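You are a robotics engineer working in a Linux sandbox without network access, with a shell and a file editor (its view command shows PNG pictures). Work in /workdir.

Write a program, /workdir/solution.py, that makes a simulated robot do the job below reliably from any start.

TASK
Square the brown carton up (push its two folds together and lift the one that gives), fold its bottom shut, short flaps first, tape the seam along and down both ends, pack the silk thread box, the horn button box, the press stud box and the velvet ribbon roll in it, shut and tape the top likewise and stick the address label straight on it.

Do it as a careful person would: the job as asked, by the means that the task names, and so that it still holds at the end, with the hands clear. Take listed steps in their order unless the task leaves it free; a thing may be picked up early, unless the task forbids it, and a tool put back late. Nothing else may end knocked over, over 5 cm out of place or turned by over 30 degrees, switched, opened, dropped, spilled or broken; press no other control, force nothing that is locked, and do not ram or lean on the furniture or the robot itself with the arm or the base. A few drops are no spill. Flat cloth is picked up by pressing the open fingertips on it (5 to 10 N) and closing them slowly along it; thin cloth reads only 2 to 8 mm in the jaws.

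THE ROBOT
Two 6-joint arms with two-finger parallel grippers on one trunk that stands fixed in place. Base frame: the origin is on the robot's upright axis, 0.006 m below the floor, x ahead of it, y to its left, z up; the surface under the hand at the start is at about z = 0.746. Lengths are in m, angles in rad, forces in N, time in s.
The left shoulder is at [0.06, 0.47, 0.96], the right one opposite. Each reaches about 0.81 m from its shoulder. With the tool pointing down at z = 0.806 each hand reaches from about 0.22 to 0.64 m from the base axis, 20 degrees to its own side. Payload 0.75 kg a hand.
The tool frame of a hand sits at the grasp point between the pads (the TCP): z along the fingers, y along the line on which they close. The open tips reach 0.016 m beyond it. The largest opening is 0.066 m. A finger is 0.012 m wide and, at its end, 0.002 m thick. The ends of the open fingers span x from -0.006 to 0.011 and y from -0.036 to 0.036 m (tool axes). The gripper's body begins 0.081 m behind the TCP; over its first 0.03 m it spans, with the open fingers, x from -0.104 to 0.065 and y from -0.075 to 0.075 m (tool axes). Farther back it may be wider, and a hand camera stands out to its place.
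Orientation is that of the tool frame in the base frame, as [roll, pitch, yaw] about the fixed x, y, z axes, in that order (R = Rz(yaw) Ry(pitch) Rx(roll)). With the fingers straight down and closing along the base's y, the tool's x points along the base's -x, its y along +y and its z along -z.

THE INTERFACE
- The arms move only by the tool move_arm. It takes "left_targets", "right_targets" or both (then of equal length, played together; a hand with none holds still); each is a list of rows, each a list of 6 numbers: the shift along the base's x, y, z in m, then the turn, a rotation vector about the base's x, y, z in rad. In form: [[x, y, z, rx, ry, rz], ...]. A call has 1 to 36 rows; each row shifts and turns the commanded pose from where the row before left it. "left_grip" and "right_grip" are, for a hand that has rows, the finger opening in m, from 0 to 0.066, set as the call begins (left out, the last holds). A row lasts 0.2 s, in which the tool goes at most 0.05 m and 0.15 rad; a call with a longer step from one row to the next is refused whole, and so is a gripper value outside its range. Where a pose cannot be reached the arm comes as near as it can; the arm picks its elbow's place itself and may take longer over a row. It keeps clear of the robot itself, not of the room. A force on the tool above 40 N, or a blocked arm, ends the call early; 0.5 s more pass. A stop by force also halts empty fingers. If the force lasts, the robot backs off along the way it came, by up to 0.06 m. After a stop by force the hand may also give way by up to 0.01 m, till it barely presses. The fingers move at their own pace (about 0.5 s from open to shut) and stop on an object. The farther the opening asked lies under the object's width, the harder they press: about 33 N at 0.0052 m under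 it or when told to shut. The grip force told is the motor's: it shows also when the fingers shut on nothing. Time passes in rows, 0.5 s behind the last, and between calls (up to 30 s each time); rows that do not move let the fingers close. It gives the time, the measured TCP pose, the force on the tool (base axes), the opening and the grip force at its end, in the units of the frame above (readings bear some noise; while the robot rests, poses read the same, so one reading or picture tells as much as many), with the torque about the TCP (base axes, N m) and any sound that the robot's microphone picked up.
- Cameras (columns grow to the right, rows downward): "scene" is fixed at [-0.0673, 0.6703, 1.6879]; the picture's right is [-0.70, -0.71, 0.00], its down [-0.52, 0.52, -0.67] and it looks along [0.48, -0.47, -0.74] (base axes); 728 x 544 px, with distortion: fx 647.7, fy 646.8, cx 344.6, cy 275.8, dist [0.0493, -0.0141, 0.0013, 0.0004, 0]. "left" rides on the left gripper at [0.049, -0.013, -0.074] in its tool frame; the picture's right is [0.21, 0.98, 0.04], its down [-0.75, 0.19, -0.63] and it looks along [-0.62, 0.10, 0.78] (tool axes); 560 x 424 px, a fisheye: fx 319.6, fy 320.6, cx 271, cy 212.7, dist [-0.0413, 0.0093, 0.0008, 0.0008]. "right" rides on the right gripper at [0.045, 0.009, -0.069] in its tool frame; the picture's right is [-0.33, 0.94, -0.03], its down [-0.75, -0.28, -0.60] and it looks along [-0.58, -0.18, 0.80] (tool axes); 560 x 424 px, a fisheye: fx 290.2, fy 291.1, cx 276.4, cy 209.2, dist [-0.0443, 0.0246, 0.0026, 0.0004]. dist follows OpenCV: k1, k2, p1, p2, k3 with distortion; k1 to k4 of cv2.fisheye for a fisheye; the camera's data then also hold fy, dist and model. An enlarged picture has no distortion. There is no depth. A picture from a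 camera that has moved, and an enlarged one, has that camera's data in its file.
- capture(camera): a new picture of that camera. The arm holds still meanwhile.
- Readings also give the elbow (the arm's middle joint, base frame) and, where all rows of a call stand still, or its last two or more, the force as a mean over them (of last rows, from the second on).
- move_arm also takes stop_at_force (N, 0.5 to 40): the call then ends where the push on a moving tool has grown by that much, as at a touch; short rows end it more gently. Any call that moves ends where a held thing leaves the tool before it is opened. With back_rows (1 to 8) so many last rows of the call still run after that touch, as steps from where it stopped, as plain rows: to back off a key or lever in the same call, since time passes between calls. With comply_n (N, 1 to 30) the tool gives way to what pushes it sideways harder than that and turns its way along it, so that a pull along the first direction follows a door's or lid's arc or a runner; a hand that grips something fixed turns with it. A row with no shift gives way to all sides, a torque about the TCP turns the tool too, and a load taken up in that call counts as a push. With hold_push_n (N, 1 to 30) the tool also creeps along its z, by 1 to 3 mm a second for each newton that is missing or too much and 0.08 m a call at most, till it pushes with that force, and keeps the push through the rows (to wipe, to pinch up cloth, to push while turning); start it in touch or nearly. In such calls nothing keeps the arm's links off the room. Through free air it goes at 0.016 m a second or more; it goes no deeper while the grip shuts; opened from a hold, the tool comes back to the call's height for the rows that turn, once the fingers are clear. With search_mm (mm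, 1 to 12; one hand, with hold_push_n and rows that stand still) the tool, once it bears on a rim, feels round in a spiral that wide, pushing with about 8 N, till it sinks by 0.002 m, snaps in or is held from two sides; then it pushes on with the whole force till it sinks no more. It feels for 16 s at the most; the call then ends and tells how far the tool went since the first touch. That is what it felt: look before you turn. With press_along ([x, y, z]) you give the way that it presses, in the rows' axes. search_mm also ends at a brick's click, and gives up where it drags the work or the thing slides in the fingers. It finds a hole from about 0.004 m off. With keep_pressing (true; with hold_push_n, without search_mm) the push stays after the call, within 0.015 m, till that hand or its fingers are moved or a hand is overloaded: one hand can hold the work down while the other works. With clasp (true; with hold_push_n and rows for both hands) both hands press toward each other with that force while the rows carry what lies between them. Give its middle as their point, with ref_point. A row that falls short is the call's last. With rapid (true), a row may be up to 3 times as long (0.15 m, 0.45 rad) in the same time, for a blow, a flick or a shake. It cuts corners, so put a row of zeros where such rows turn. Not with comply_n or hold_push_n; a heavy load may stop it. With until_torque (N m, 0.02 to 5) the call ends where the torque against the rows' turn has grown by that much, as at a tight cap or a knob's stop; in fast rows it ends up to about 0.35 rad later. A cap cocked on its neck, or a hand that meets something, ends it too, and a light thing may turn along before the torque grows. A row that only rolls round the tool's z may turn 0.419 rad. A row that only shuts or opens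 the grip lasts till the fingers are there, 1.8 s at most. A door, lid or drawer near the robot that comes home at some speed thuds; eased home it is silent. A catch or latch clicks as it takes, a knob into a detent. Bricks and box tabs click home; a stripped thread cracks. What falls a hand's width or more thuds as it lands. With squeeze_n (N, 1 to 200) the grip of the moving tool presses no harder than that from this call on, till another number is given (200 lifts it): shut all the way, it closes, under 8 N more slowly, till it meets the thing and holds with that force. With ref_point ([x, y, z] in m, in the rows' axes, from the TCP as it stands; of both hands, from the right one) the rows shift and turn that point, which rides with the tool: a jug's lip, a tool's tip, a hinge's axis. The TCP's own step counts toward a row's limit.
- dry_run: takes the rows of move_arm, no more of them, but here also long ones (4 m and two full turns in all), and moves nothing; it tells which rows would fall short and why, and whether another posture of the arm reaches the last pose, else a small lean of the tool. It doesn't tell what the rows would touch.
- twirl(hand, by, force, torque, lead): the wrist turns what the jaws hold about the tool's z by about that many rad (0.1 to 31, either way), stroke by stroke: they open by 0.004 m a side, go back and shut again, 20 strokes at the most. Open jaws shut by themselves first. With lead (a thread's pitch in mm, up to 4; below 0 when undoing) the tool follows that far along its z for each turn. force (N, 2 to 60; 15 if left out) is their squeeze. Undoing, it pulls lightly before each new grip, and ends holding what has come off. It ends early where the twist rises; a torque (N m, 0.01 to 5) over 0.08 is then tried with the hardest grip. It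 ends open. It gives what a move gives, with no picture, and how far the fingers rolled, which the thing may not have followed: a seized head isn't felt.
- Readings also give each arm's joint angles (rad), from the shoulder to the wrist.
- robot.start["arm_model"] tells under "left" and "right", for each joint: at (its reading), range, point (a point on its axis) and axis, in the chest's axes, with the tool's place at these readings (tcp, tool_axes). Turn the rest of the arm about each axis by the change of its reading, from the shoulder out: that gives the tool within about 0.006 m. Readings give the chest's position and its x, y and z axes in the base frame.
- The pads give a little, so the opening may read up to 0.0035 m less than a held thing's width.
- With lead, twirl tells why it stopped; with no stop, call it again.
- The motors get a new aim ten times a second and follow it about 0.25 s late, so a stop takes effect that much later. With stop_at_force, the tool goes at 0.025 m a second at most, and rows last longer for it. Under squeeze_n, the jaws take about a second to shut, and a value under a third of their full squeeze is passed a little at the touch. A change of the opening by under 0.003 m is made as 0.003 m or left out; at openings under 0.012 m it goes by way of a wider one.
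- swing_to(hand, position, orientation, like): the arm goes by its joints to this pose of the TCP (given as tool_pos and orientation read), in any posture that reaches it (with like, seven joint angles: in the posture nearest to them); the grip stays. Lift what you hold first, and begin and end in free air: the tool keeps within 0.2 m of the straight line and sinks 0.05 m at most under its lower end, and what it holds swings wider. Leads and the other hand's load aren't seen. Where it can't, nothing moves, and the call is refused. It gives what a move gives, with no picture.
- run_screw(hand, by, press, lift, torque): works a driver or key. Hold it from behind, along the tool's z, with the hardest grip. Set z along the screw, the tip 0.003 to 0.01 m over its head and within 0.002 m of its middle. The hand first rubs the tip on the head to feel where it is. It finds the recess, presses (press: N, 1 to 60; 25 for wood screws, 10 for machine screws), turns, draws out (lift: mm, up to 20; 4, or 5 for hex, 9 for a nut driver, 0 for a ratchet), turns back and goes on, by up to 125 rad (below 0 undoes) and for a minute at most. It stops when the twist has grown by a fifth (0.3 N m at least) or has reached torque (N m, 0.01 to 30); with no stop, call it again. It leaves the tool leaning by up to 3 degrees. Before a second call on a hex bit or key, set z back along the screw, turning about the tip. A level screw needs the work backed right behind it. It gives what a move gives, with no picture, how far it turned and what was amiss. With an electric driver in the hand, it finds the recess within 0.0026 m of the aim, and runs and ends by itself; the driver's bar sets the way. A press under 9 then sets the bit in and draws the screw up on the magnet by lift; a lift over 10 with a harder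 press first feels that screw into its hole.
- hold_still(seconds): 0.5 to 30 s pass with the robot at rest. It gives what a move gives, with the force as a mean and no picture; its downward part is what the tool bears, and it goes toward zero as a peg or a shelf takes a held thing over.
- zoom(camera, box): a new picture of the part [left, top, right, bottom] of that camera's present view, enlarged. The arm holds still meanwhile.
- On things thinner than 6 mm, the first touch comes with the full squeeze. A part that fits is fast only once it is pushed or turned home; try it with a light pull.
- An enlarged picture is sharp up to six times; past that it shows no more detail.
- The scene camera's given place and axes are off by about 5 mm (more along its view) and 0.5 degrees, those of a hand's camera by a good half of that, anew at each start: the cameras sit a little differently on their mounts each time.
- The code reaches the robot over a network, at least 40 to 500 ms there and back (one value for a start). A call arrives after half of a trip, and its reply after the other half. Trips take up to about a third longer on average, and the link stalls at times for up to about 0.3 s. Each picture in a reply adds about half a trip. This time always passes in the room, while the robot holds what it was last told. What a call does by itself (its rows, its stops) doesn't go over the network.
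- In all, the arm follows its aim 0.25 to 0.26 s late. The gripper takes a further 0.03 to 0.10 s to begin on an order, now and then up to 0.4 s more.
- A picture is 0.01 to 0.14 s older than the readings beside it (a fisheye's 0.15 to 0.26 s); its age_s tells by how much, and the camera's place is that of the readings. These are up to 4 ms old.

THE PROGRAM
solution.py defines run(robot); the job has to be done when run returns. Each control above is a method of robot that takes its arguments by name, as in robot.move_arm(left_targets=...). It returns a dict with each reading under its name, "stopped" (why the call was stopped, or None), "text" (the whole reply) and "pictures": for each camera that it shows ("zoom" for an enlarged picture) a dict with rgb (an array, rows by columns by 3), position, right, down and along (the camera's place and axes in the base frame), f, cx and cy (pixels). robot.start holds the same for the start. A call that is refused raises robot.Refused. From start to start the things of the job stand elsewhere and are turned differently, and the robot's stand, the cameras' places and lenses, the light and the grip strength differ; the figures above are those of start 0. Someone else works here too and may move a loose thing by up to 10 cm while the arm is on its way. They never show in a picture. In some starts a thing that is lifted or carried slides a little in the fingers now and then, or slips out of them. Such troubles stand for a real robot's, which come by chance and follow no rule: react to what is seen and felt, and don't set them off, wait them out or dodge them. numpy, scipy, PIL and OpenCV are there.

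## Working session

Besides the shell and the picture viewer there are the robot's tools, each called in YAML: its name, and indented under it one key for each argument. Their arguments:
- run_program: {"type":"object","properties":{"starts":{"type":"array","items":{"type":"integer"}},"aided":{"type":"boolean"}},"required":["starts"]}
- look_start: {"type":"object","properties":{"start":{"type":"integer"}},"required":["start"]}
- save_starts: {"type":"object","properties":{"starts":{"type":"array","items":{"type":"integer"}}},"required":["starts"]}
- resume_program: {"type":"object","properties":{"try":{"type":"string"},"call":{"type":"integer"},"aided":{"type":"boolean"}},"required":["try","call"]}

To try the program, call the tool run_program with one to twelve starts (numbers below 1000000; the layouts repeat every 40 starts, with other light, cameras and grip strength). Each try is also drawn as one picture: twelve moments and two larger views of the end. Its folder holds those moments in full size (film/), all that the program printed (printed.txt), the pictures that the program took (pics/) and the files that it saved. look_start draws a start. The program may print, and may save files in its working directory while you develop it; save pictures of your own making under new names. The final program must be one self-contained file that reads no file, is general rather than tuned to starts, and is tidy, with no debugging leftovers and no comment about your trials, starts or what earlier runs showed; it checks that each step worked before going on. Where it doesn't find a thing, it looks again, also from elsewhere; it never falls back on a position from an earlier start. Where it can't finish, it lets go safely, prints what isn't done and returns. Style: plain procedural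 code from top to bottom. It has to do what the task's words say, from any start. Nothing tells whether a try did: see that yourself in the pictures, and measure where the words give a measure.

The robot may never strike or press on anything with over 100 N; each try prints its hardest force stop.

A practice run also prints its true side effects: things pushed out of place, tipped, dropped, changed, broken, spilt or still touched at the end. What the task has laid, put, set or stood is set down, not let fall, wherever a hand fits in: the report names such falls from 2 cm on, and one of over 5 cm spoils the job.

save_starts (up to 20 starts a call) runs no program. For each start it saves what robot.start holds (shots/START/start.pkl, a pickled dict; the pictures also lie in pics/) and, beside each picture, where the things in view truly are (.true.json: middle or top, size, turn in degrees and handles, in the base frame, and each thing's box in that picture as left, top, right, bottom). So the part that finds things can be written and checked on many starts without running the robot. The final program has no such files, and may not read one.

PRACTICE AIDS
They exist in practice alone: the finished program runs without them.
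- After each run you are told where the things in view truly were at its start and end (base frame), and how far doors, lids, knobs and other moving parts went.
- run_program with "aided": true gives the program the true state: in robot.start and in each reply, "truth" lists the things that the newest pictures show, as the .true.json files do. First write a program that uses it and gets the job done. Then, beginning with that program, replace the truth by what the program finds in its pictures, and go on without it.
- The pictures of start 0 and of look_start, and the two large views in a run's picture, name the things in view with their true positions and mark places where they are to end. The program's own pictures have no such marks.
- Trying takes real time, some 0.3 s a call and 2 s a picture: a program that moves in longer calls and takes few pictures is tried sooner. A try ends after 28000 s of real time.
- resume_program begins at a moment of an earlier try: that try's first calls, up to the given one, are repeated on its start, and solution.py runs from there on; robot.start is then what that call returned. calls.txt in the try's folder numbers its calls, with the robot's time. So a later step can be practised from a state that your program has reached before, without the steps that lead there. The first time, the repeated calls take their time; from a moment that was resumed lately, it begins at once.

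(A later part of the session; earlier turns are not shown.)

```bash
cd /workdir && sed -n 331,600p src/4_sight.py
```

```text
        o, b = standing(v[42:46])
        seeds = (np.r_[v[:46], seed[[0, 1, 3]], v[49:]] for seed in round_about(np.r_[o + b[:, 1] * 0.18, v[45]]))
        v, _, found = best_fit(table_model(cameras, True), seeds, cov, RED)
        if found.mean() > 0.45:
            return np.r_[S["errors"], v[42:]], cov, cameras


def viewing_poses(side):
    """A round of very different postures in which a hand's camera sees the flat carton."""
    o, k = S["flat"]
    random, found = np.random.default_rng(1), []
    for _ in range(3000):
        m = tool(*random.uniform([0, -180, -180], [85, 180, 180]))
        p = o - k[:, 1] * random.uniform(*((0, 0.1) if side == "left" else (0.1, 0.3))) - m @ (EYE + GAZE * random.uniform(0.27, 0.42))
        if len(found) < 60 and (m @ GAZE)[2] < -0.6 and p[2] > o[2] + 0.13 and margin(side, [(p, m)], 0.066, beside=resting(other(side))) > 0.02:
            found.append(postures(side, [(p, m)])[1][0])
    picked = [S[side]["q"]]
    for _ in range(9):
        picked.append(max(found, key=lambda q: np.linalg.norm((q - picked) * [2, 2, 2, 1, 1, 0.5], axis=1).min()))
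    return [forward(side, q)[2:] for q in sorted(picked[1:], key=lambda q: q[5])]


def survey():
    """Find the board, and learn the errors of cameras and arms from many views of it."""
    def note_table():
        note_errors(v[:42])
        o, b = S["board"] = standing(v[42:46])
        S["flat"] = standing(v[[46, 47, 44, 48]])
        S["room"].update(board=[block(o, b, (-200, -600, -100), (600, 600, 0))],
                         leaflet=[block(o + b @ [0.2, 0, -0.012], b @ spin(Y, 30), (0, -280, 0), (100, 340, 300))])

    def learn(cameras):
        new = fit(table_model(cameras, True), np.r_[v[:49], 0 * STRAY], block_diag(cov[:49, :49], np.diag(STRAY ** 2)), RED)
        return new[:2] if new[2].mean() > 0.35 else (v, cov)

    note_errors(np.zeros(42))
    S["scene"] = prepared("scene", S["robot"].start["pictures"]["scene"])
    S["room"] = {"board": [block(np.zeros(3), np.eye(3), (200, -900, 600), (900, 600, 850))]}
    v, cov, cameras = find_board()
    for camera in cameras[1::-1]:
        v, cov = learn([camera])
    note_table()
    o, b = S["board"]
    for side in SIDES[::-1]:
        travel(other(side), [(SHOULDER[other(side)] * [5, 1.2, 1.1], tool(0, 0, 0))])
        for i, at in enumerate(viewing_poses(side)):
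            travel(side, [at])
            own, *enlarged = look(side, at=None if i % 3 else o + b[:, 1] * (i - 3) * 0.09, span=0.25)
            v, cov = learn([own])
            cameras += enlarged
    v, cov = learn(cameras[2:])
    note_table()
    S["scene"], *cameras = (placed(camera, v) for camera in (S["scene"], *cameras[:3]))
    bare = put(strokes(oblong(160, 410, 0))[:, 0], *S["board"])
    S["cast"] = dict.fromkeys(PART, 0)
    for camera in cameras:
        S["cast"][camera["name"]] = np.median(chroma(camera, bare[None, in_view(camera, bare, [])])[0], axis=0)


def values(o, m):
    return np.r_[o, heading_of(m[:, 1]) * DEG - np.pi / 2]


def find_flat():
    S["flat"] = standing(locate("flat carton", lambda v: (put(FLAT_EDGES, *standing(v)), []), values(*S["flat"]),
                                [0.015, 0.015, 0.0005, 0.08], 0.45, CARTON, "right", rising=RED))
    S["room"]["walls"] = [flat_block(*S["flat"])]


def resting_gun(spot, axes):
    """The place of the gun with these axes, when it touches the ground and its hub is over a spot."""
    return np.r_[(spot - axes @ HUB)[:2], spot[2] + 0.001 - (GUN_EDGES @ axes[2]).min()], axes


def red_handles(cameras, around, axes):
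    """The likeliest places and turns of the gun round a point, by the red of its handle and hub."""
    spots, turns = around + np.mgrid[-0.3:0.3:0.015, -0.3:0.3:0.015, :1].reshape(3, -1).T, np.arange(0, 6.2, 0.2)
    marks = np.array([HUB, *((x, -0.018, 0.029) for x in (*np.linspace(-0.03, -0.145, 6), -0.18))])
    points = spots[:, None] + np.vstack([put(marks, *resting_gun(np.zeros(3), rot(Z * turn) @ axes)) for turn in turns])
    votes = sum(chroma(camera, points) @ [1, 0.7] > 0.4 for camera in cameras).reshape(-1, 8) @ ([1] * 7 + [-2])
    return [np.r_[ground(spots[i // len(turns)]), turns[i % len(turns)]] for i in np.argsort(-votes)[:30]]


def find_gun():
    """Find the tape gun: flat where it was, or else in any way that it can come to rest."""
    def fitted(axes, seeds, tilt):
        def shape(v):
            place = resting_gun(v[:3], rot(Z * v[3]) @ rot([*v[4:], 0]) @ axes)
            return put(GUN_EDGES, *place), moved(GUN_CORES, *place)

        v, _, found = best_fit(shown(cameras, shape, blocks_but("leaflet", "board", "gun")), [np.r_[seed, 0, 0] for seed in seeds],
                               np.diag([0.015, 0.015, 0.002, 0.1, tilt, tilt]) ** 2)
        return found, resting_gun(ground(v[:3]), rot(Z * v[3]) @ axes)

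    g, k = S["gun"]
    hub = ground(g + k @ HUB)
    for cameras in looks("tape gun", g + Z * 0.05, "right"):
        found, place = fitted(np.eye(3), [values(hub, k)], 0.001)
        if found.mean() < 0.58:
            found, place = max((fitted(axes, red_handles(cameras, hub, axes), 0.05) for axes in GUN_RESTS), key=lambda f: (f[0] - 0.2).sum())
        if found.mean() > 0.45 and len(found) > 60:
            return note_lying_gun(*place)


def find_roller():
    """See how the tape gun sits in the jaws. Gives its shift and turn there."""
    def shape(v):
        return put(put(GUN_FACE, *gun_in_jaws(v)), *pose("right")), moved(moved(GUN_CORES[1:], *gun_in_jaws(v)), *pose("right"))

    held, S["held"]["right"] = S["held"]["right"], []
    model = shown(look("right", at=pose("right")[0] - Z * 0.07), shape, [])
    S["held"]["right"] = held
    for shifts, swivels in (([0], range(-18, 19, 6)), (np.arange(-0.024, 0.025, 0.012), range(-40, 41, 10))):
        v, _, found = best_fit(model, [np.r_[x, 0, z, Y * swivel * DEG] for x, z, swivel in product(shifts, shifts, swivels)],
                               np.diag([0.004, 0.001, 0.004, 0.02, 0.06, 0.02]) ** 2)
        if found.mean() > 0.55:
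            note_gun(*gun_in_jaws(v))
            return v
    raise Trouble("the tape gun can't be seen in the hand")


def label_shape(v):
    return put(LABEL_EDGES[:, ::-1], *standing(v)), []


def label_at(o, m, sides, under):
    """By how many degrees the label is turned from these axes, if it is seen at about this place."""
    model = shown(look(*sides, at=o), label_shape, blocks_but("leaflet", "board", *under))
    v, _, found = fit(model, values(o, m), np.diag([0.012, 0.012, 0.001, 0.1]) ** 2, BLUE)
    return heading_of(standing(v)[1][:, 0] @ m) if found.mean() > 0.48 and len(found) > 20 else None


def find_label():
    S["label"] = standing(locate("address label", label_shape, values(*S["label"]),
                                 [0.015, 0.015, 0.001, 0.08], 0.45, ["label", "feeder"], "left", rising=BLUE))
    S["room"].update(feeder=[block(*S["label"], (-38, -60, -75), (85, 60, 1))], label=[block(*S["label"], (-58, -38, -3), (57, 38, 2))])


def find_good(name, side):
    """Find one of the goods by its cream top, fit its outline, and make sure by the colour of its sides."""
    half = np.array(GOODS[name]) / 2
    x, y, z = half * [1, 1, 2]
    if "roll" in name:
        edges, waist = strokes(circle(x, z), circle(x, 0)), strokes(circle(x, z / 2))
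        cores = [(Z * z / 2, spin(Z, a), half * [0.72, 0.72, 1]) for a in (0, 30, 60)]
    else:
        edges = strokes(oblong(x, y, z), oblong(0.9 * x, 0.73 * y, z), oblong(x, y, 0), *zip(oblong(x, y, 0)[1:], oblong(x, y, z)[1:]))
        waist, cores = strokes(oblong(x, y, z / 2)), [(Z * z / 2, np.eye(3), half)]

    def shape(v):
        return put(edges * v[4], *standing(v)), moved([(c * v[4] / 1000, k, h * v[4] / 1000) for c, k, h in cores], *standing(v))

    def has_hue(v):
        points = put(waist[:, 0] * v[4], *standing(v))
        seen = np.concatenate([tinted(camera, points[None], HUES[name])[0, in_view(camera, points, blocks + shape(v)[1])] for camera in cameras])
        return seen.sum() > 1 + 0.2 * len(seen)

    last = [c for c, _, _ in S["room"].pop(name, [])]
    around = ground(last[0] if last else S["label"][0] - X * 0.08) + Z * z / 1000
    blocks = blocks_but("leaflet", "board")
    cov = np.diag([0.01, 0.01, 0.002, 0.001 if "roll" in name else 0.15, 0.04]) ** 2
    for cameras in looks(name, around, side):
        for spot in [*cream_tops(cameras, HUES[name], around, blocks), *last]:
            seeds = [np.r_[ground(spot), turn, 1] for turn in np.arange(0, 3, 9 if "roll" in name else 0.4)]
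            v, _, found = best_fit(shown(cameras, shape, blocks), seeds, cov)
            if found.mean() > 0.57 and len(found) > 30 and (has_hue(v) or any(np.linalg.norm((c - v[:3])[:2]) < 0.015 for c in last)):
                o, k = standing(v)
                S["room"][name] = [(o + Z * z * v[4] / 2000, k, half * v[4] / 1000)]
                return


def find_goods():
    """Find those of the goods whose places aren't known."""
    for name in GOODS:
        if name not in S["room"] and name not in S["packed"]:
            find_good(name, "left")


def tube_shape(c, k, shear, flaps, bottom_open):
    """Edges and thin blocks of the carton with its upper flaps at these angles."""
    edges, blocks = [], []
    for i, angle in enumerate(flaps):
        o, m = wall_frame(c, k, i, shear)
        hinge, axes = o + m[:, 2] * HINGE[i % 2], m @ spin(Y, -angle)
        wide, high = 1000 * HALF[1 - i % 2], 1000 * HINGE[i % 2]
        edges += [put(FLAP_EDGES[i % 2], hinge, axes), put(WALL_EDGES[bottom_open][i % 2], o, m)]
        blocks += [block(hinge, axes, (-0.2, 4 - wide, 1), (0.2, wide - 4, 73)),
                   block(o, m, (-0.2, -wide, -high - 73 * bottom_open), (0.2, wide, high))]
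    return np.vstack(edges), blocks


def find_lying():
    """Find the opened carton as it lies on its lower long wall."""
    o, k = S["flat"]

    def lying(v):
        c, m = standing(v)
        return c + m @ spin(X, -v[4]) @ Z * HALF[0], m @ spin(Y, -90), v[4]

    def shape(v):
        return tube_shape(*lying(v), v[5:], True)

    seeds = [np.r_[values(o + k @ [0, y - HALF[1], CARD / 2], k), shear, 0, 0, 0, 0]
             for y, shear in product(np.arange(-0.08, 0.09, 0.04), range(-15, 91, 15))]
    for cameras in looks("opened carton", lying(seeds[0])[0] + k[:, 1] * 0.08, *SIDES):
        v, _, found = best_fit(shown(cameras, shape, blocks_but("leaflet", "board", *CARTON)), seeds,
                               np.diag([0.02, 0.02, 0.0005, 0.12, 8, 4, 4, 4, 4]) ** 2)
        if found.mean() > 0.35:
            c, m = standing(v)
            S["flat"] = c + m @ [0, HALF[1], -CARD / 2], m
            S["room"]["walls"] = [flat_block(*S["flat"]), *shape(v)[1]]
            return lying(v)


def find_carton(*free):
    """Find the standing carton and the angles of its upper flaps."""
    c, k = S["carton"]
    bottom_open = bool(c[2] - S["board"][0][2] > 0.09)
    spread = np.array([0.015, 0.015, 0.0005, 0.1, 6 if bottom_open else 1, *(1 if angle > 85 else 10 for angle in S["flaps"])])
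    mean = np.r_[values(c, k), S["shear"], S["flaps"]]
    for cameras in looks("carton", c + Z * 0.02, *free):
        model = shown(cameras, lambda v: tube_shape(*standing(v), v[4], v[5:], bottom_open), blocks_but("leaflet", "board", *CARTON))
        for seeds in ([mean], round_about(mean)):
            v = best_fit(model, seeds, np.diag(spread) ** 2)[0]
            for i in () if S["taped"] else (7, 5, 6, 8):
                v[i] = max([v[i], *range(-78, 95, 2)], key=lambda angle: match(model(np.r_[v[:i], angle, v[i + 1:]]))
                           - (0.4 if mean[i] > 80 else 0.05) * min(abs(angle - mean[i]), 40))
            v, _, found = fit(model, v, np.diag(np.r_[spread[:5] / 3, 2, 2, 2, 2]) ** 2)
            if found.mean() > 0.35:
                return note_carton(np.r_[v[:2], c[2]], standing(v)[1], [90] * 4 if S["taped"] else v[5:], v[4])


def gun_in_jaws(v):
    """The gun's place and axes in the hand, once it has shifted and turned about the pads."""
    axes = rot(v[3:]) @ GUN_GRASP.T
    return v[:3] - TIP - axes @ (HANDLE - GUN_GRASP @ TIP), axes


def note_gun(g, axes):
    S["roller"], S["room"]["gun"] = (g + axes @ ROLLER, axes), []
    S["load"]["right"], S["held"]["right"] = "gun", gun_blocks(g, axes)


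def seen_tape(cameras):
    """How much more orange than the card beside it the seam is, from 30 mm down one end to as far down the other."""
    c, k = S["carton"]
    end = HALF[1] + CARD / 2
    stops = [(sign * end, LID - down, sign * Y) for sign, down in product((-1, 1), (0.012, 0.03))]
    stops += [(y, LID, Z) for y in np.linspace(-0.095, 0.095, 11)]
    found = []
    for y, z, normal in stops:
        points = c + np.array([(x, y, z) for x in (-0.01, -0.005, 0.005, 0.01, -0.055, -0.045, 0.045, 0.055)]) @ k.T
        tints = [chroma(camera, points[None])[0] @ [0.5, -0.85] for camera in cameras
                 if unit(camera["position"] - points[0]) @ k @ normal > 0.25 and in_view(camera, points, blocks_but("leaflet", "board", *CARTON)).all()]
        found.append(max((tint[:4].mean() - tint[4:].mean() for tint in tints), default=np.nan))
    return np.array(found)
```

```bash
cd /workdir && sed -n 1,420p src/5_job.py
```

```text
# ---------------------------------------------------------------- picking and putting

def is_shut():
    """Whether the long flaps lie down. If so, all four are taken to lie flat, as the tape's edges mislead the cameras."""
    if min(S["flaps"][::2]) > 63:
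        note_flaps(dict.fromkeys(range(4), 90))
    return min(S["flaps"][::2]) > 63


def see_carton():
    rest("right", "left")
    find_carton(*SIDES)


def dragging(p, m, places):
    """The poses of a hand that goes along with the carton from the first of its places through the others."""
    o, k = places[0]
    return [(c + axes @ k.T @ (p - o), axes @ k.T @ m) for c, axes in places]


def slide(spot, places):
    """Press the right hand's open fingertips on a spot of the carton, and drag it through places and,
    as it lags, a little beyond."""
    def ways():
        for tilt, roll in product((10, 25, 40, -5), (0, 180)):
            way = dragging(spot, tool(tilt, heading_of(spot - SHOULDER["right"]), roll), places)
            (p, m), by = way[-1], way[-1][0] - spot
            beyond = p + by * 0.01 / max(0.01, np.linalg.norm(by)), rot(0.3 * rotvec(m @ way[0][1].T)) @ m
            pressed = [(np.r_[p[:2], pushing("right", p, m, -Z * 8)[0][2]], m) for p, m in (*way, beyond)]
            yield [(spot + Z * 0.03, way[0][1]), *pressed, (p + Z * 0.03, m)]

    way = choose("slide the carton", ways(), lambda way: margin("right", way, 0.066, touch=("board",), skip=CARTON))
    travel("right", way, 0.066)
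    settle("right")
    move(right=way[1:], step=0.008, turn=0.04)


def tow(places):
    """Take the open carton by a flap, and drag it through places."""
    def ways():
        for i, *option in product((2, 3, 1, 0), (0, 0.04, -0.04), (0, 25, -25, 50, -50), (1, -1)):
            start, at, *_ = pinch_way(i, option, 0)
            yield [start, *dragging(*at, places)], FLAPS[i]

    way, _ = choose("drag the carton", ways(), lambda both: min(postures("right", both[0])[0], margin("right", both[0][:2], 0.036, skip=both[1:])))
    pinch({"right": way})
    move(right=way[2:], step=0.008, turn=0.04)
    release({"right": way})


def centre_carton():
    """Find the standing carton, and bring it back to the work place if it has strayed."""
    for _ in range(3):
        see_carton()
        (c, k), (goal, axes) = S["carton"], S["place"]
        if np.linalg.norm((c - goal)[:2]) < 0.03 and abs(heading_of(k[:, 0] @ axes)) < 8:
            return
        places = [(c, k), (np.r_[goal[:2], c[2]], axes)]
        if is_shut():
            slide(c + Z * LID, places)
        elif min(S["flaps"]) < 40:
            tow(places)
        else:
            return
        note_carton(*places[-1], S["flaps"], S["shear"])
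    see_carton()


def nip(side):
    """Shut the jaws on a flap."""
    if grip(side, 0.0, squeeze_n=200) < 0.0008:
        raise Trouble("a flap was missed")


def grasps(name, most=90):
    """Poses in which to take one of the goods, the upright ones first; most limits their lean."""
    c, k, half = S["room"][name][0]
    turns = range(0, 360, 30) if "roll" in name else (0, 180)
    leans = sorted((abs(pitch) + 2 * abs(bank), pitch, bank) for pitch, bank in product(range(-50, 51, 10), range(-24, 25, 8)))
    for (_, pitch, bank), turn in product([lean for lean in leans if lean[0] <= most], turns):
        m = k @ spin(Z, turn) @ spin(X, bank) @ spin(Y, 180 + pitch)
        yield c + Z * (half[2] - 0.007) + m[:, 2] * (0.007 + half[1] * math.sin(abs(bank) * DEG) / 2), m


def in_jaws(name, at):
    """The block of one of the goods once the jaws have squared it to themselves."""
    c, k, half = S["room"][name][0]
    across = at[1][:, 1]
    along = unit(np.cross(across, Z))
    return c, np.column_stack([along, across, np.cross(along, across)]), half


def from_above(p, m):
    return [(p - m[:, 2] * 0.03 + Z * 0.04, m), (p - m[:, 2] * 0.03, m), (p, m)]


def grasp_margin(side, name, at):
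    way = from_above(*at)
    lifted = [(c + p - at[0], k, half) for c, k, half in S["room"].get(name, []) for p, _ in way]
    return min(margin(side, way, 0.066, touch=("board", name)), apart(lifted, blocks_but("board", "walls", "feeder", *GOODS)))


def handy(side, name, most=90):
    return any(grasp_margin(side, name, at) > 0.008 for at in grasps(name, most))


def lowered(side, spot, m):
    """The pose, with these tool axes, in which what the hand holds comes down on a spot."""
    c, k, half = S["held"][side][0]
    return spot + Z * (np.abs((m @ k)[2]) @ half) - m @ c, m


def pick(side, name):
    """Take one of the goods, looking at it again from just above."""
    rest(other(side))
    for _ in range(4):
        at = choose(f"take the {name}", grasps(name), lambda at: grasp_margin(side, name, at), 0.008, -0.005)
        travel(side, from_above(*at), 0.066)
        before = S["room"][name][0]
        find_good(name, side)
        c, k, half = S["room"][name][0]
        if np.linalg.norm(c - before[0]) > 0.015:
            continue
        at = min(grasps(name), key=lambda new: np.abs(new[1] - at[1]).sum())
        travel(side, from_above(*at))
        go(side, *from_above(*at)[1])
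        settle(side)
        go(side, *at, step=0.008)
        if abs(grip(side, 0.0, squeeze_n=12) - 2 * half[1]) < 0.008:
            hold(side, name, [in_jaws(name, at)], at)
            del S["room"][name]
            return move(**{side: from_above(*at)[1::-1]}, step=0.012)
        grip(side, 0.066)
        go(side, *from_above(*at)[0])
    raise Trouble(f"the {name} can't be gripped")


def let_go(side, name):
    """Open the jaws a little, and note that what they held now stands under them."""
    c, k, half = moved(S["held"][side], *pose(side))[0]
    hold(side)
    S["room"][name] = [(ground(c) + Z * half[2], spin(Z, heading_of(k[:, 0])), half)]
    grip(side, min(0.066, width(side) + 0.012))


def free_places(name, half, spots, tests):
    """The spots and axes where one of the goods would lie free and pass a test, those for the earlier tests first."""
    for suits, spot, turn in product(tests, spots, range(0, 180, 30)):
        room = S["room"]
        S["room"] = {**room, name: [(spot + Z * half[2], spin(Z, turn), half)]}
        fits = apart(S["room"][name], blocks_but(name, "board")) > 0.02 and suits()
        S["room"] = room
        if fits:
            yield spot, spin(Z, turn)


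def set_down(side, name, spots, *tests):
    """Put what a hand holds on the first of these spots where it passes a test."""
    _, axes, half = S["held"][side][0]
    leans = sorted(product(range(-20, 21, 10), repeat=2), key=np.linalg.norm)[:21]
    options = (lowered(side, spot, k @ spin(Z, back) @ spin(X, bank) @ spin(Y, pitch) @ axes.T)
               for spot, k in free_places(name, half, spots, tests) for (pitch, bank), back in product(leans, (0, 180)))
    p, m = choose(f"set the {name} down", options, lambda at: grasp_margin(side, name, at), 0.008)
    travel(side, [(p + Z * 0.05, m), (p, m)])
    go(side, p - Z * 0.002, step=0.01)
    let_go(side, name)
    move(**{side: from_above(p, m)[1::-1]}, step=0.015)


def board_spots(cost, step=0.02):
    """Places all over the board and on the table by its left end, the cheapest first."""
    o, b = S["board"]
    return sorted((ground(o + b @ [x, y, 0]) for x, y in product(np.arange(-0.145, 0.15, step), [*np.arange(-0.385, 0.4, step), 0.49])), key=cost)


def hand_over(side, name):
    """Bring one of the goods to where the other hand can take it; others that take up that place are moved first."""
    def reach(good):
        return np.linalg.norm((S["room"][good][0][0] - SHOULDER["right"])[:2])

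    spots = board_spots(lambda p: max(np.linalg.norm(p - SHOULDER[side]) - 0.03, np.linalg.norm(p - SHOULDER[other(side)])))[:250]
    tests = [lambda most=most: handy(other(side), name, most) and handy(side, name, most) for most in (16, 36)]
    for good in sorted(set(GOODS) & set(S["room"]) - {name}, key=reach):
        if not any(free_places(name, S["room"][name][0][2], spots, tests)) and handy("left", good):
            move_aside(good, lambda: reach(good) > 0.73, lambda: reach(good) > 0.66, lambda: True)
    pick(side, name)
    set_down(side, name, spots, *tests)


def move_aside(name, *tests):
    """Put one of the goods where it is not in the way."""
    if not handy("left", name):
        hand_over("right", name)
    was = S["room"][name][0][0]
    pick("left", name)
    set_down("left", name, board_spots(lambda p: np.linalg.norm(p - was) + 0.8 * np.linalg.norm(p - SHOULDER["left"])), *tests)


# ---------------------------------------------------------------- squaring up

def fold_shifts(angle, front):
    """How far the left and the right fold have moved once the carton is opened to an angle
    and its lower long wall is raised to another."""
    end, front = (angle - front) * DEG, front * DEG
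    return (np.array([0, 0, 0.21 * math.sin(front)]),
            np.array([0, 0.36 - 0.21 * math.cos(front) - 0.15 * math.cos(end), 0.15 * math.sin(end) - 0.0055]))


def left_fold_way(flat, option):
    """The left hand's poses: over its fold, beside it, on the board, pushing, lifted, and leaning away."""
    o, k = flat
    x, tilt, away, turn, roll = option
    return [(o + k @ [x, y, z], k @ tool(lean, -90 + turn, roll)) for y, z, lean in (
        (0.04, 0.09, tilt), (0.016, 0.02, tilt), (0.016, 0, tilt), (-0.008, 0, tilt), (-0.004, 0.2, tilt),
        (0.04, 0.13, away - 6), (0.03, 0.05, away))]


def left_fold_margin(flat, option, skip=()):
    return margin("left", left_fold_way(flat, option), touch=("board", "walls"), skip=skip)


def left_fold_options(tilt):
    return [(x, tilt, away, turn, roll) for turn, x, roll, away in product((0, 15, -15, 30), (-0.025, 0, -0.04, 0.025), (180, 0), (44, 39, 34))]


def right_fold_ways(o, k):
    """Ways for the right hand: over its fold, on the board, and lifting."""
    for tilt, turn, x, roll in product((25, 20, 30), (0, -15, 15, -30), (-0.025, -0.04), (180, 0)):
        lifted = [Y * 0.016 + fold_shifts(*angles)[1] for angles in ((60, 10), (137, 66))]
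        yield [(o + k @ (by + [x, -0.378, 0]), k @ tool(tilt, 90 + turn, roll)) for by in (Z * 0.09, Z * 0, *lifted)]


def right_fold_margin(way):
    return margin("right", way, touch=("board",), skip=("walls", *GOODS))


def opened(o, k):
    """The middle and axes of the flat carton once it is squared up."""
    return o + k @ [0, -HALF[1], HALF[0] + CARD / 2], k @ spin(Y, -90)


def standing_ways(c, k, shear, place):
    """Ways for the right hand to the lying carton's upper bottom flap, and with it to over a place."""
    goal, goal_axes = place
    turn = rotvec(goal_axes @ k.T)
    p = c + k @ [HALF[0] * math.cos(shear * DEG), 0, HINGE[0] + FLAP - 0.02]
    for pitch, yaw, sign in product((9, 18), (0, 15, 30, -15, 8, 22, 38), (1, -1)):
        z = k @ spin(X, yaw) @ spin(Y, pitch) @ -Z
        m = frame(z, sign * np.cross(z, Z))
        way = [(p - z * 0.045, m), (p, m)]
        for part in np.linspace(0, 1, 10):
            turned = rot(turn * part)
            middle = c + (goal - goal_axes[:, 1] * 0.03 - c) * part
            middle[2] = S["board"][0][2] + np.abs(turned @ k)[2] @ tube_block(c, k)[2] + 0.03
            way.append((middle + turned @ (p - c), turned @ frame(z * [1, 1, 0], m[:, 0])))
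        over, m = way[-1]
        yield way + [(over + goal_axes[:, 1] * 0.03 + Z * 0.005, spin(goal_axes[:, 1], -12) @ m)]


def standing_margin(way):
    return margin("right", way, 0.04, skip=("walls",))


def beside_place(aside, turn=0):
    return S["place"][0] - S["board"][1][:, 1] * aside, S["place"][1] @ spin(Z, turn)


def flat_place():
    """Where the flat carton lies, if it can be squared up there; else the nearest place where it can with some to spare.
    Also gives the left hand's tilt: the more it tilts, the higher it meets the fold and the harder it has to push."""
    def suits(*flat):
        return (apart([block(*flat, (-126, -362, 0), (126, 0, 150))], STAND + S["room"]["feeder"] + S["room"]["gun"]) > 0.015
                and any(left_fold_margin(flat, option, GOODS) > 0.008 for option in left_fold_options(tilt))
                and any(right_fold_margin(way) > 0.005 for way in right_fold_ways(*flat))
                and any(standing_margin(way) > 0.003 for way in standing_ways(*opened(*flat), 0, beside_place(aside))))

    o, b = S["board"]
    places = [(o + b @ [x, y, 0], b @ spin(Z, turn)) for x, y, turn in
              product(np.arange(-0.12, 0.05, 0.015), np.arange(0.12, 0.35, 0.015), (0, 8, -8, 16))]
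    places.sort(key=lambda at: np.linalg.norm(at[0] - S["flat"][0]) + 0.1 * np.linalg.norm(at[1] - S["flat"][1]))
    for tilt, spare, aside in ((23, 12, 0), (26, 12, 0), (30, 12, 0), (26, 12, 0.06), (26, 12, 0.12), (30, 6, 0.06), (30, 0, 0.06)):
        if suits(*S["flat"]):
            return S["flat"], tilt
        for p, k in places:
            if all(suits(p + k @ by * spare / 1000, k) for by in (X - Y, Y, -X, 0 * X)):
                return (p, k), tilt
    raise Trouble("there is no place to square the carton up")


def flat_way(goal):
    """Places of the flat carton on its way to a goal. It passes the feeder on the near side."""
    (o, k), x = S["flat"], S["board"][1][:, 0]
    return [(o, k), (o + x * min((goal[0] - o) @ x, 0), goal[1]), goal]


def make_room(goal, tilt):
    """Move goods that are in the way of the flat carton, of the left hand at its fold, or of the work place."""
    def in_way(option):
        return [name for name in GOODS if left_fold_margin(goal, option, set(GOODS) - {name}) < 0.006]

    def off_way(name, gap=0.035):
        return apart(S["room"][name], [tube_block(*S["place"])]) > gap and apart(S["room"][name], [flat_block(*at) for at in way]) > 0.012

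    way = flat_way(goal) if goal is not S["flat"] else []
    option = min((option for option in left_fold_options(tilt) if left_fold_margin(goal, option, GOODS) > 0.008), key=lambda option: len(in_way(option)))
    hand = arm_blocks("left", posture("left", *left_fold_way(goal, option)[2]), 0)
    for name in GOODS:
        if name in in_way(option) or not off_way(name):
            move_aside(name, lambda: off_way(name, 0.06) and apart(S["room"][name], hand) > 0.02
                       and left_fold_margin(goal, option, set(S["room"]) - {name}) > 0.008)


def square_up():
    """Push the two folds together, lift the right one and crease the walls beyond square.
    The fingertips have to meet the folds halfway up: the left ones do so from the board, the right ones from just above it."""
    o, k = flat = S["flat"]
    y = k[:, 1]
    option = choose("reach the left fold", left_fold_options(S["tilt"]), lambda option: left_fold_margin(flat, option), 0.01)
    ways = {"left": left_fold_way(flat, option),
            "right": choose("reach the right fold", right_fold_ways(o, k), right_fold_margin, 0.01)}
    (left, left_axes), (right, right_axes), away = ways["left"][2], ways["right"][1], ways["left"][-1]
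    for side in SIDES:
        travel(side, ways[side], 0.0)
    (find_lying if S["lifted"] else find_flat)()
    if np.linalg.norm(S["flat"][0] - o) > 0.008 or np.linalg.norm(aim("right")[0] - right) > 0.1:
        raise Trouble("the flat carton has been moved")
    move([(left + Z * 0.02, left_axes)], [(right + Z * 0.02, right_axes)])
    move([(left - Z * 0.005, left_axes)], [(right - Z * 0.001, right_axes)], step=0.004)
    left[2], floor = pose("left")[0][2] - 0.003, pose("right")[0][2]
    line = unit((left - right) * [1, 1, 0])
    lean = rotvec(away[1] @ left_axes.T)

    def span():
        return np.linalg.norm(pose("left")[0] - pose("right")[0])

    def level(side, p, m, force):
        return np.r_[pushing(side, p, m, force)[0][:2], p[2]], m

    def push(*stages, step=0.006):
        """Go through stages of opening angle, angle of the lower wall, force, shift to the left and lean of the left hand."""
        fine = [stage for a, b in zip(stages, stages[1:]) for stage in np.linspace(a, b, 7)[1:]]
        move([level("left", left + y * (by - 0.012) + k @ fold_shifts(a, front)[0], rot(lean * part) @ left_axes, -line * min(force, 7))
              for a, front, force, by, part in fine],
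             [level("right", right + y * (by + 0.012) + k @ fold_shifts(a, front)[1], right_axes, line * force)
              for a, front, force, by, _ in fine], step=step)

    for force, up in ((12, 0.004), (18, 0.004), (23, 0.004), (28, 0.0055), (32, 0.003)):
        right[2] = floor + up
        move([(left, left_axes)], [(right + y * 0.004, right_axes)], step=0.004)
        settle("right", within=0.001)
        push((2, 0, 0, 0, 0), (2, 0, force, 0, 0), step=0.004)
        flat_span = span()
        push((2, 0, force, 0, 0), (6, 0, force, 0, 0), (14, 0, min(force, 18), 0, 0), (30, 0, 10, 0, 0))
        if span() < flat_span - 0.007:
            break
        push((30, 0, 10, 0, 0), (2, 0, 10, 0, 0))
    else:
        push((2, 0, 10, 0, 0), (2, 0, -6, 0, 0))
        raise Trouble("neither fold gives")
    S["lifted"], S["room"]["walls"] = True, [tube_block(*opened(o, k))]
    push((30, 0, 8, 0, 0), (66, 14, 4, 0, 0))
    push((66, 14, 4, 0, 0), (100, 36, 4, 0, 0), (137, 66, 4, 0, 0), step=0.012)
    wait(10)
    push((137, 66, 4, 0, 0), (126, 54, 4, 0.036, 0), (114, 38, 3, 0.026, 0.7), (104, 14, 2, 0, 1), step=0.012)
    go("left", *away, step=0.005)
    shift("right", -y * 0.04, step=0.005)
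    move([(away[0] + Z * 0.06 + y * 0.02, away[1])], [(aim("right")[0] + Z * 0.05 - y * 0.03, right_axes)])


def work_place():
    """Where the carton is to stand: on the board, clear of gun and feeder, and handy for both arms."""
    o, b = S["board"]
    for spot in board_spots(lambda p: np.linalg.norm((p[:2] - [0.39, -0.175]) * [1.2, 1]), 0.01):
        c = spot + Z * (HINGE[0] + FLAP)
        ray = c - SHOULDER["right"]
        k = spin(Z, heading_of(ray) + np.interp(np.linalg.norm(ray[:2]), [0.4, 0.45, 0.48], [0, -7, -11]))
        if ((c - o) @ b)[0] > -0.1 and apart([tube_block(c, k)], S["room"]["gun"] + S["room"]["feeder"] + S["room"]["label"]) > 0.075:
            return c, k
    raise Trouble("there is no place for the carton")


def stand_up(c, k, shear):
    """Take the lying carton by its upper bottom flap and stand it on its top flaps, at the work place or near it.
    A short drag over the board at the end pulls it square."""
    S["room"]["walls"] = [tube_block(c, k)]
    places = (beside_place(aside, turn) for aside, turn in product((0, 0.03, 0.06, 0.09, 0.12), (0, -12, 12)))
    way, place = choose("stand the carton up", ((way, place) for place in places for way in standing_ways(c, k, shear, place)),
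                        lambda both: standing_margin(both[0]), 0.004)
    travel("right", way, 0.04)
    settle("right")
    go("right", *way[1], step=0.01)
    nip("right")
    hold("right", "carton")
    move(right=way[2:-1], step=0.012)
    settle("right")
    hold("right")
    note_carton(*place, [0] * 4)
    shift("right", -Z * 0.04, step=0.006)
    shift("right", place[1][:, 1] * 0.03, step=0.005)
    grip("right", 0.036)
    go("right", *way[-1])


# ---------------------------------------------------------------- flaps

def sweep(i, goal):
    return np.linspace(S["flaps"][i] + (-22 if goal > 0 else 38), goal, 9)


def push_way(i, option, goal, reach):
    """The poses in which a fingertip comes down beside a flap and pushes it in to an angle."""
    c, k = S["carton"]
    offset, m = option
    points = []
    for angle in sweep(i, goal):
        hinge, axes = flap_frame(c, k, i, angle)
        radius = np.interp(angle * np.sign(goal), [-55, -35, 20, 80], [0.072, 0.06, 0.06, reach])
        points.append(hinge + axes @ [0.005 * np.sign(goal), 0, radius] + offset)
```

```bash
cd /workdir && sed -n 421,830p src/5_job.py
```

```text
    return [(p, m) for p in (np.r_[points[0][:2], c[2] + LID + FLAP + 0.025], *points)]


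def push_margin(side, i, option, goal, reach, **options):
    flap = [[flap_block(*S["carton"], i, sorted((a, goal, S["flaps"][i]))[1])] for a in (S["flaps"][i], *sweep(i, goal))]
    return margin(side, push_way(i, option, goal, reach), near=flap, skip=FLAPS[i:i + 1], **options)


def slanting(headings, offset=(0, 0)):
    k = S["carton"][1]
    return [(k[:, :2] @ offset, k @ tool(tilt, heading, roll)) for tilt, heading, roll in
            product((35, 45, 25, 55, 65, 15, 75), headings, (0, 180, 90, -90))]


def upright():
    k = S["carton"][1]
    return [(k[:, 0] * across, k @ spin(Y, pitch) @ spin(X, bank) @ frame(-Z, sign * X)) for bank, pitch, across, sign in
            product((0, 10, -10, 20), (10, -10, 20, -20, 0), (-0.03, -0.015, -0.045, 0, 0.02, 0.035), (1, -1))]


def way_back(way):
    return way[-2:3:-2] + way[:1]


def push_flap(side, i, options, goal, reach):
    """Push a flap to an angle while the other hand holds the carton, and stay there. Gives the way back."""
    option = choose(f"push the {FLAPS[i]}", options, lambda option: push_margin(
        side, i, option, goal, reach, touch=() if i % 2 else CARTON, beside=resting(other(side))))
    way = push_way(i, option, goal, reach)
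    travel(side, way, 0.0)
    move(**{side: way[1:]}, step=0.012)
    return way_back(way)


def bend_short_flaps(goal):
    """Push both short flaps at once, so that the carton stays where it is."""
    index = {"left": 1, "right": 3}

    def way(side, option):
        return push_way(index[side], option, goal, 0.045)

    plan = choose_pair("bend the short flaps", {"left": slanting((-90, -110, -70, -130, -50)), "right": slanting((90, 70, 110, 50))}, way,
                       lambda side, option: push_margin(side, index[side], option, goal, 0.045, touch=CARTON if goal > 0 else ()))
    ways = {side: way(side, plan[side]) for side in SIDES}
    for side in SIDES[::-1]:
        travel(side, ways[side], 0.0)
    move(**{side: ways[side][1:2] for side in SIDES})
    move(**{side: ways[side][2:] for side in SIDES})
    wait(6)
    move(**{side: way_back(ways[side]) for side in SIDES})
    note_flaps({i: 0.53 * goal for i in index.values()})


def pinch_way(i, option, goal):
    """The poses in which a hand comes to a flap's edge, takes it by its faces and turns it to an angle."""
    along, pitch, sign = option
    poses = []
    for angle in np.linspace(S["flaps"][i], goal, 9):
        hinge, axes = flap_frame(*S["carton"], i, angle)
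        z = axes @ spin(X, -pitch) @ -Z
        poses.append((hinge + axes @ [0, along, FLAP - 0.024], frame(z, sign * np.cross(z, axes[:, 0]))))
    return [drawn_back(*poses[0]), *poses]


def drawn_back(p, m, by=0.06):
    return p - m[:, 2] * by, m


def pinch(ways):
    """Take flaps by their faces, at the start of these ways."""
    for side in sorted(ways, reverse=True):
        travel(side, ways[side], 0.036)
    settle(*ways)
    move(**{side: way[1:2] for side, way in ways.items()}, step=0.012)
    for side in ways:
        nip(side)


def release(ways):
    """Let go of flaps at the end of these ways."""
    move(**{side: way[-1:] for side, way in ways.items()}, turn=0.07)
    for side in ways:
        grip(side, 0.02)
    move(**{side: [drawn_back(*way[-1])] for side, way in ways.items()}, step=0.015)


def crease(i):
    """Take a short flap by its faces and crease it inward."""
    options = product((60, 56, 52, 48, 44), product((0, 0.02, -0.02, 0.035, -0.035), (0, 10, -10, 20, -20), (1, -1)))
    goal, option = choose(f"crease the {FLAPS[i]}", options, lambda both: margin(
        "right", pinch_way(i, both[1], both[0]), 0.02, skip=FLAPS[i:i + 1]), 0.004)
    way = pinch_way(i, option, goal)
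    pinch({"right": way})
    move(right=way[2:], turn=0.07)
    wait(10)
    release({"right": pinch_way(i, option, 0.55 * goal)})
    note_flaps({i: 0.5 * goal})


def hold_seam():
    """Bring the far flap down beside the near one, and pin both with the open left hand."""
    c, k = S["carton"]
    hold_down(([(c + k @ [x, y - 0.0006 * abs(turn), LID + z], k @ tool(tilt, -90 + turn, roll))
                for x, z in ((0.032, 0.08), (0.028, 0.045), (0.008, 0.025), (0, 0))]
               for y, turn, tilt, roll in product((0.078, 0.085), (0, 12, -12, 24, -24), (35, 45, 55, 25), (0, 180))),
              0.066, resting("right"), 16)


def fold_shut():
    """Fold the short flaps in, then the long ones over them, and leave the left hand pressing on the seam.
    A long flap jams on short ones that stand up, so one of those is creased far in and the other held down
    till the first long flap lies over both."""
    option = choose("fold the far flap", product((0.083,), (70, 60, 80, 50), (1, -1)),
                    lambda option: margin("left", pinch_way(0, option, 60), 0.02, skip=FLAPS[:2], touch=("walls",)), 0.01)
    pinch({"left": pinch_way(0, option, 60)})
    if min(S["flaps"][1::2]) < 80 or S["flaps"][0] < 25:
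        back = push_flap("right", 1, upright(), 145, 0.038)
        wait(10)
        move(right=back)
        note_flaps({1: 82})
        back = push_flap("right", 3, slanting((90, 70, 110, 50), (-0.02, 0)), 105, 0.05)
        move(left=pinch_way(0, option, 60)[2:], turn=0.07)
        wait(5)
        move(left=pinch_way(0, option, 34)[-1:], turn=0.07)
        move(right=back)
    move(left=pinch_way(0, option, 34)[-1:], turn=0.07)
    note_flaps({0: 33, 1: 86, 3: 86})
    back = push_flap("right", 2, slanting((70, 45, 90, 20), (0, 0.033)), 105, 0.045)
    note_carton(S["carton"][0] + (pose("left")[0] - aim("left")[0]) * [1, 1, 0], S["carton"][1], [33, 90, 90, 90])
    release({"left": pinch_way(0, option, 34)})
    hold_seam()
    move(right=back[-1:])
    note_flaps({0: 90})


# ---------------------------------------------------------------- taping

def hold_down(ways, opening, beside, force):
    """Pin the carton with the left hand, by the first of these ways that is clear of the blocks beside."""
    way = choose("hold the carton down", ways, lambda way: margin("left", way, opening, touch=CARTON, beside=beside))
    travel("left", way, opening)
    settle("left")
    move(left=way[1:], step=0.008)
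    pin("left", *way[-1], force)


def gun_way(gun, turn):
    """The poses in which the right hand comes down on the gun's handle. They keep the wrist from going straight."""
    g, k = gun
    return [(g + k @ HANDLE + Z * up, k @ spin(Z, turn) @ spin(X, turn / 2 + bank) @ GUN_GRASP)
            for up, bank in ((0.11, 8), (0.08, 8), (0.05, 6), (0.025, 3), (0, 0))]


def best_gun_way(gun):
    """The room that the bare hand has on its best way to the gun at a place, and that way."""
    held, S["held"]["right"] = S["held"]["right"], []
    ways = [(min(0.008, margin("right", way, 0.05, touch=("board",), skip=("gun",))), way)
            for way in (gun_way(gun, turn) for turn in (0, 3, 6, 9, 12))]
    S["held"]["right"] = held
    return max(ways, key=lambda both: both[0])


def gun_room(place):
    return apart(gun_blocks(*place), STAND + blocks_but("board", "gun"))


def gun_place(aside):
    """The nearest place where the gun lies free and can be taken, from one this far to the right of its first."""
    shifts = sorted(product(np.arange(-0.03, 0.1, 0.015), np.arange(-0.075, 0.05, 0.015), (0, 0.01, 0.02)), key=np.linalg.norm)
    (o, b), (g, k) = S["board"], S["home"]
    places = ((g + k @ [x, y - aside, 0], k @ spin(Z, 800 * turn)) for x, y, turn in shifts)
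    return choose("lay the tape gun down", (place for place in places if np.all(np.abs((place[0] - o) @ b)[:2] < BOARD - 0.02)),
                  lambda place: min(best_gun_way(place)[0], gun_room(place)), 0.008)


def gun_near(place, far, degrees):
    g, k = S["gun"]
    return np.linalg.norm(g - place[0]) < far and np.linalg.norm(rotvec(k @ place[1].T)) < degrees * DEG


def see_gun():
    watch("right", S["gun"][0], 0.36)
    find_gun()


def gun_stayed():
    """Look at the gun, and tell whether it lies where it was thought to."""
    before = S["gun"]
    find_gun()
    return gun_near(before, 0.015, 10)


def grip_handle():
    if abs(grip("right", 0.0, squeeze_n=200) - np.abs(S["gun"][1][2]) @ [0, 0.034, 0.022]) > 0.005:
        raise Trouble("the tape gun's handle was missed")


def gun_courses(goal):
    """Lists of places through which the gun can be led to a goal; it drops into the last by itself.
    One that has fallen on its edge or back is only taken clear, and rolled on toward its flat side."""
    g, k = S["gun"]
    heading, pitch, roll = Rotation.from_matrix(k).as_euler("ZYX", degrees=True)
    short = heading_of(goal[1][:, 0] @ spin(Z, heading))

    def dragged(by, turn):
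        return [(g + by * min(1, 1.5 * part), spin(Z, turn * part ** 1.5) @ k) for part in np.linspace(0, 1, 13)]

    if abs(roll) < 45:
        for turn in (short, short - math.copysign(360, short)):
            yield [*dragged(goal[0] - g, turn), goal]
        return
    for angle, turn, part in product((80, 72) if abs(roll) > 135 else (65, 55), (0, 25, -25, 50, -50, 80, -80, short), (0, 0.5, 1, 1.4)):
        places = dragged((goal[0] - g) * [part, part, 0], turn)[::2]
        hub = ground(put(HUB, *places[-1]))
        yield places + [resting_gun(hub, spin(Z, heading + turn) @ spin(Y, pitch * max(0, 1 - by / 40)) @ spin(X, roll - math.copysign(by, roll)))
                        for by in (*np.linspace(10, angle, 6), 90)]


def drag_gun(goal):
    """Take the gun's handle from above, and lead the gun toward a place."""
    def ways():
        g, k = S["gun"]
        for places, tilt, roll in product(gun_courses(goal), (0, -12, 12, -24, 24), (180, 0)):
            way = dragging(g + k @ [0.03 * abs(k[2, 2]) - 0.085, -0.017, 0.029] - Z * 0.009, tool(tilt, heading_of(k[:, 0]), roll), places[:-1])
            clear = drawn_back(*way[-1])[0] + Z * 0.03, tool(tilt, heading_of(places[-1][1][:, 0]), roll)
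            yield [drawn_back(*way[0], 0.09), *way, clear], places

    def best_way():
        return choose("drag the tape gun", ways(), lambda both: min(
            margin("right", both[0], 0.055, touch=("board",), skip=("gun",)),
            min(map(gun_room, both[1][2:])) - min(0.004, gun_room(S["gun"]), gun_room(goal)) + 0.004), 0.008)

    for _ in range(3):
        travel("right", best_way()[0], 0.055)
        if gun_stayed():
            break
    way, places = best_way()
    travel("right", way)
    settle("right")
    go("right", *way[1], step=0.012)
    grip_handle()
    move(right=way[2:-1], step=0.008, turn=0.06)
    grip("right", 0.055)
    note_lying_gun(*places[-1])
    go("right", *way[-1], step=0.01)
    find_gun()


def raising_way(place, at):
    """The poses in which the gun is tipped up on its nose, lifted and swung round. Held level, it would swivel in the jaws."""
    (g, k), (p, m) = place, at
    handy = SHOULDER["right"] + unit((p - SHOULDER["right"]) * [1, 1, 0]) * 0.37
    way = []
    for part in np.linspace(0, 1, 7)[1:]:
        tipped = spin(Z, 24 * part) @ spin(k[:, 1], 66 * part) @ m
        hanging = max(np.abs(axes[2]) @ half - c[2] for c, axes, half in moved(S["held"]["right"], np.zeros(3), tipped))
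        way.append((np.r_[(p + (handy - p) * part)[:2], g[2] + hanging + 0.01], tipped))
    p, m = way[-1]
    swings = ([(p + Z * lift - Y * aside, spin(Z, turn) @ m) for turn in np.linspace(0, 130, 7)]
              for aside, lift in product((0, 0.06, 0.12), (0.05, 0.1, 0.15, 0.2)))
    return way + choose("swing the tape gun", swings, lambda poses: margin("right", poses, 0.022, beside=resting("left")))


def take_gun():
    """Take the tape gun by its handle, after dragging it to where the hand has room for that, and bring it to the carton."""
    for _ in range(6):
        if best_gun_way(S["gun"])[0] < 0.002 or not gun_near(S["home"], 0.15, 35):
            drag_gun(gun_place(0.0))
            continue
        travel("right", best_gun_way(S["gun"])[1], 0.05)
        if gun_stayed() and best_gun_way(S["gun"])[0] > -0.001:
            break
    else:
        raise Trouble("the tape gun doesn't come within reach")
    way = best_gun_way(S["gun"])[1]
    move(right=way[1:3])
    settle("right")
    move(right=way[3:], step=0.008)
    grip_handle()
    note_gun(*gun_in_jaws(np.zeros(6)))
    raising = raising_way(S["gun"], way[-1])
    move(right=raising[:6], step=0.006, turn=0.035)
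    move(right=raising[6:], step=0.012)
    travel("right", taping_way(-45))
    slip = find_roller()
    if np.linalg.norm(slip[:3]) > 0.007 or np.linalg.norm(slip[3:]) > 22 * DEG:
        raise Trouble("the tape gun has slid in the jaws")


def put_gun_back(aside):
    """Lay the gun down, nose first, about this far to the right of its first place."""
    place = gun_place(aside)
    way = best_gun_way(place)[1]
    travel("right", raising_way(place, way[-1])[::-1])
    with suppress(Trouble):
        find_roller()
    lowering = raising_way(place, way[-1])[::-1]
    (p, m), (roller, axes) = way[-1], S["roller"]
    move(right=lowering[:8], step=0.012)
    move(right=[*lowering[8:], (p - m @ (roller + axes @ (HANDLE - ROLLER)), m)], step=0.006, turn=0.035)
    grip("right", 0.05)
    hold("right")
    note_lying_gun(*place)
    move(right=way[3::-1])


def roller_at(along, up, lean):
    """The hand's pose for the roller's middle at a place over the seam (mm), the handle trailing by lean."""
    c, k = S["carton"]
    offset, gun = S["roller"]
    m = k @ spin(X, lean) @ np.column_stack([-Z, -Y, -X]) @ gun.T
    return c + k @ [0, along / 1000, LID + up / 1000] - m @ offset, m


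def taping_way(lean):
    stops = [(-160, -30, 0), (-95, -46, 0), (-95, -8, 0), (-125, 30, 0), *((y, 1, 0) for y in range(-100, -20, 10)), (60, 1, -20),
             (130, 26, lean + 10), (138, 15, lean), (95, -50, lean), (100, -50, -25), (145, -50, -25), (145, 50, -25)]
    return [roller_at(*stop) for stop in stops]


def roll_on(*stops, step=0.006):
    """Lead the roller through stops; tells what was heard."""
    move(right=[roller_at(*stop) for stop in stops], step=step, turn=0.06)
    return str(S["reply"].get("heard") or "")


def roll_wall(end, first, last, lean):
    """Press the roller on an end wall till the tape is heard to take, and roll it on to another height.
    The gun gives way backward and downward, so the aim lies inside the wall and higher. Gives where it ends."""
    def pressed(depth):
        return end - np.sign(end) * depth, first + depth * (0.1 - 0.0055 * lean) + math.copysign(max(depth - 20, 0), last - first), lean

    roll_on(pressed(-14), step=0.01)
    settle("right")
    for depth in range(8, 45, 4):
        if "rip" in roll_on(pressed(depth)):
            along, up = pressed(max(depth, 16) + 9)[0], pressed(depth + 4)[1]
            roll_on(pressed(depth + 4), (along, (3 * up + last) / 4, lean), (along, last, lean))
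            return along
    raise Trouble("the tape doesn't take")


def tape():
    """Lay one strip up the right end, along the seam and down the left end, while the left hand holds the carton."""
    c, k = S["carton"]
    top = c + Z * LID
    end = (HALF[1] + CARD / 2 + ROLLER_RADIUS) * 1000
    lean = choose("tape the seam", (-62, -58, -55, -52, -48), lambda lean: margin("right", taping_way(lean)[-6:], 0.022, skip=CARTON), 0.008, -0.005)
    swept = [b for stop in ((-30, 12, 0), (20, 12, -10), (60, 12, -20), (110, 12, -30), (end, -40, lean))
             for q in postures("right", [roller_at(*stop)])[1] for b in arm_blocks("right", q, 0.022)]
    pin("left", *S["pinned"]["left"], 16)
    roll_wall(-end, -48 if S["packed"] else -42, -8, 0)
    roll_on((-end - 4, -4, 0), (-end - 4, 32, 0), (-94, 32, 0), step=0.01)
    roll_on((-94, 1, 0))
    roll_on((-30, 1, 0))
    unpin("left")
    hold_down(([(top + k @ [sign * 0.058, y, z], k @ tool(tilt, -90 - sign * turn, roll)) for z in (0.03, 0)]
               for y, sign, tilt, turn, roll in
               product((0.045, 0.07, 0.085), (1, -1), (40, 50, 60, 70), (45, 35, 60, 25), (180, 0, 90, -90, 135, -135))), 0.0, swept, 16)
    roll_on((20, 1, -10), (60, 1, -20))
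    roll_on((112, 2, -30))
    roll_on((end + 10, 26, lean + 10), (end + 18, 15, lean), step=0.01)
    along = roll_wall(end, -14, -48, lean)
    roll_on((along + 4, -48, -30))
    roll_on((end + 25, -48, -25), step=0.01)
    S["taped"] = True
    roll_on((end + 25, 50, -18), (0, 70, -10), (-end, 70, 0), step=0.02)
    unpin("left")


# ---------------------------------------------------------------- turning over and packing

def turning_way(option):
    """The right hand's poses to pinch the lower near flap, to roll the carton over and to let it down."""
    yaw, tilt = option
    c, k = S["carton"]
    floor = S["board"][0][2]
    middle, _, half = closed_block(c, k)
    spot = np.array([-HALF[0], 0.022 - HALF[1], -0.102])
    p, m = c + k @ spot, k @ tool(tilt, 90, 0)
    pinching = [(p - k[:, 1] * 0.05 + Z * 0.03, m), (p - k[:, 1] * 0.045, m), (p, m)]
    lowering = []
    for part in np.linspace(1, 0, 7):
        level = spin(Z, yaw * part) @ S["place"][1]
        edge = np.r_[S["place"][0][:2], floor - 0.005] + level[:, 1] * (HALF[1] - 0.012)
        lowering.append((edge + level @ spin(X, (tilt - 90) * part) @ (spot * [-1, 1, -1] + [0, -HALF[1], LID]),
                         level @ tool(45 + 45 * part, 90, 180)))
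    goal = lowering[0][0] - lowering[0][1] @ m.T @ (p - middle)
    rolling = []
    for part in np.linspace(0, 1, 13):
        heading = np.interp(part, [0, 1], [heading_of(m[:, 2]), heading_of(lowering[0][1][:, 2])])
        turned = tool(min(90, tilt + 60 * part), heading, 180 * part)
        centre = middle + (goal - middle) * part
        centre[2] = floor + np.abs((turned @ m.T @ k)[2]) @ half + 0.04
        rolling.append((centre + turned @ m.T @ (p - middle), turned))
    return pinching, rolling, lowering


def lifted_off(p, m):
    return p + Z * 0.06, tool(30, heading_of(m[:, 2]), 180)


def turning_margin(option):
    pinching, rolling, lowering = turning_way(option)
    bare = margin("right", [*pinching, *rolling, *lowering, lifted_off(*lowering[-1])], 0.02, skip=CARTON)
    hold("right", "carton", [closed_block(*S["carton"])], pinching[-1])
    laden = margin("right", rolling, skip=CARTON)
    hold("right")
    return min(bare, laden)
```

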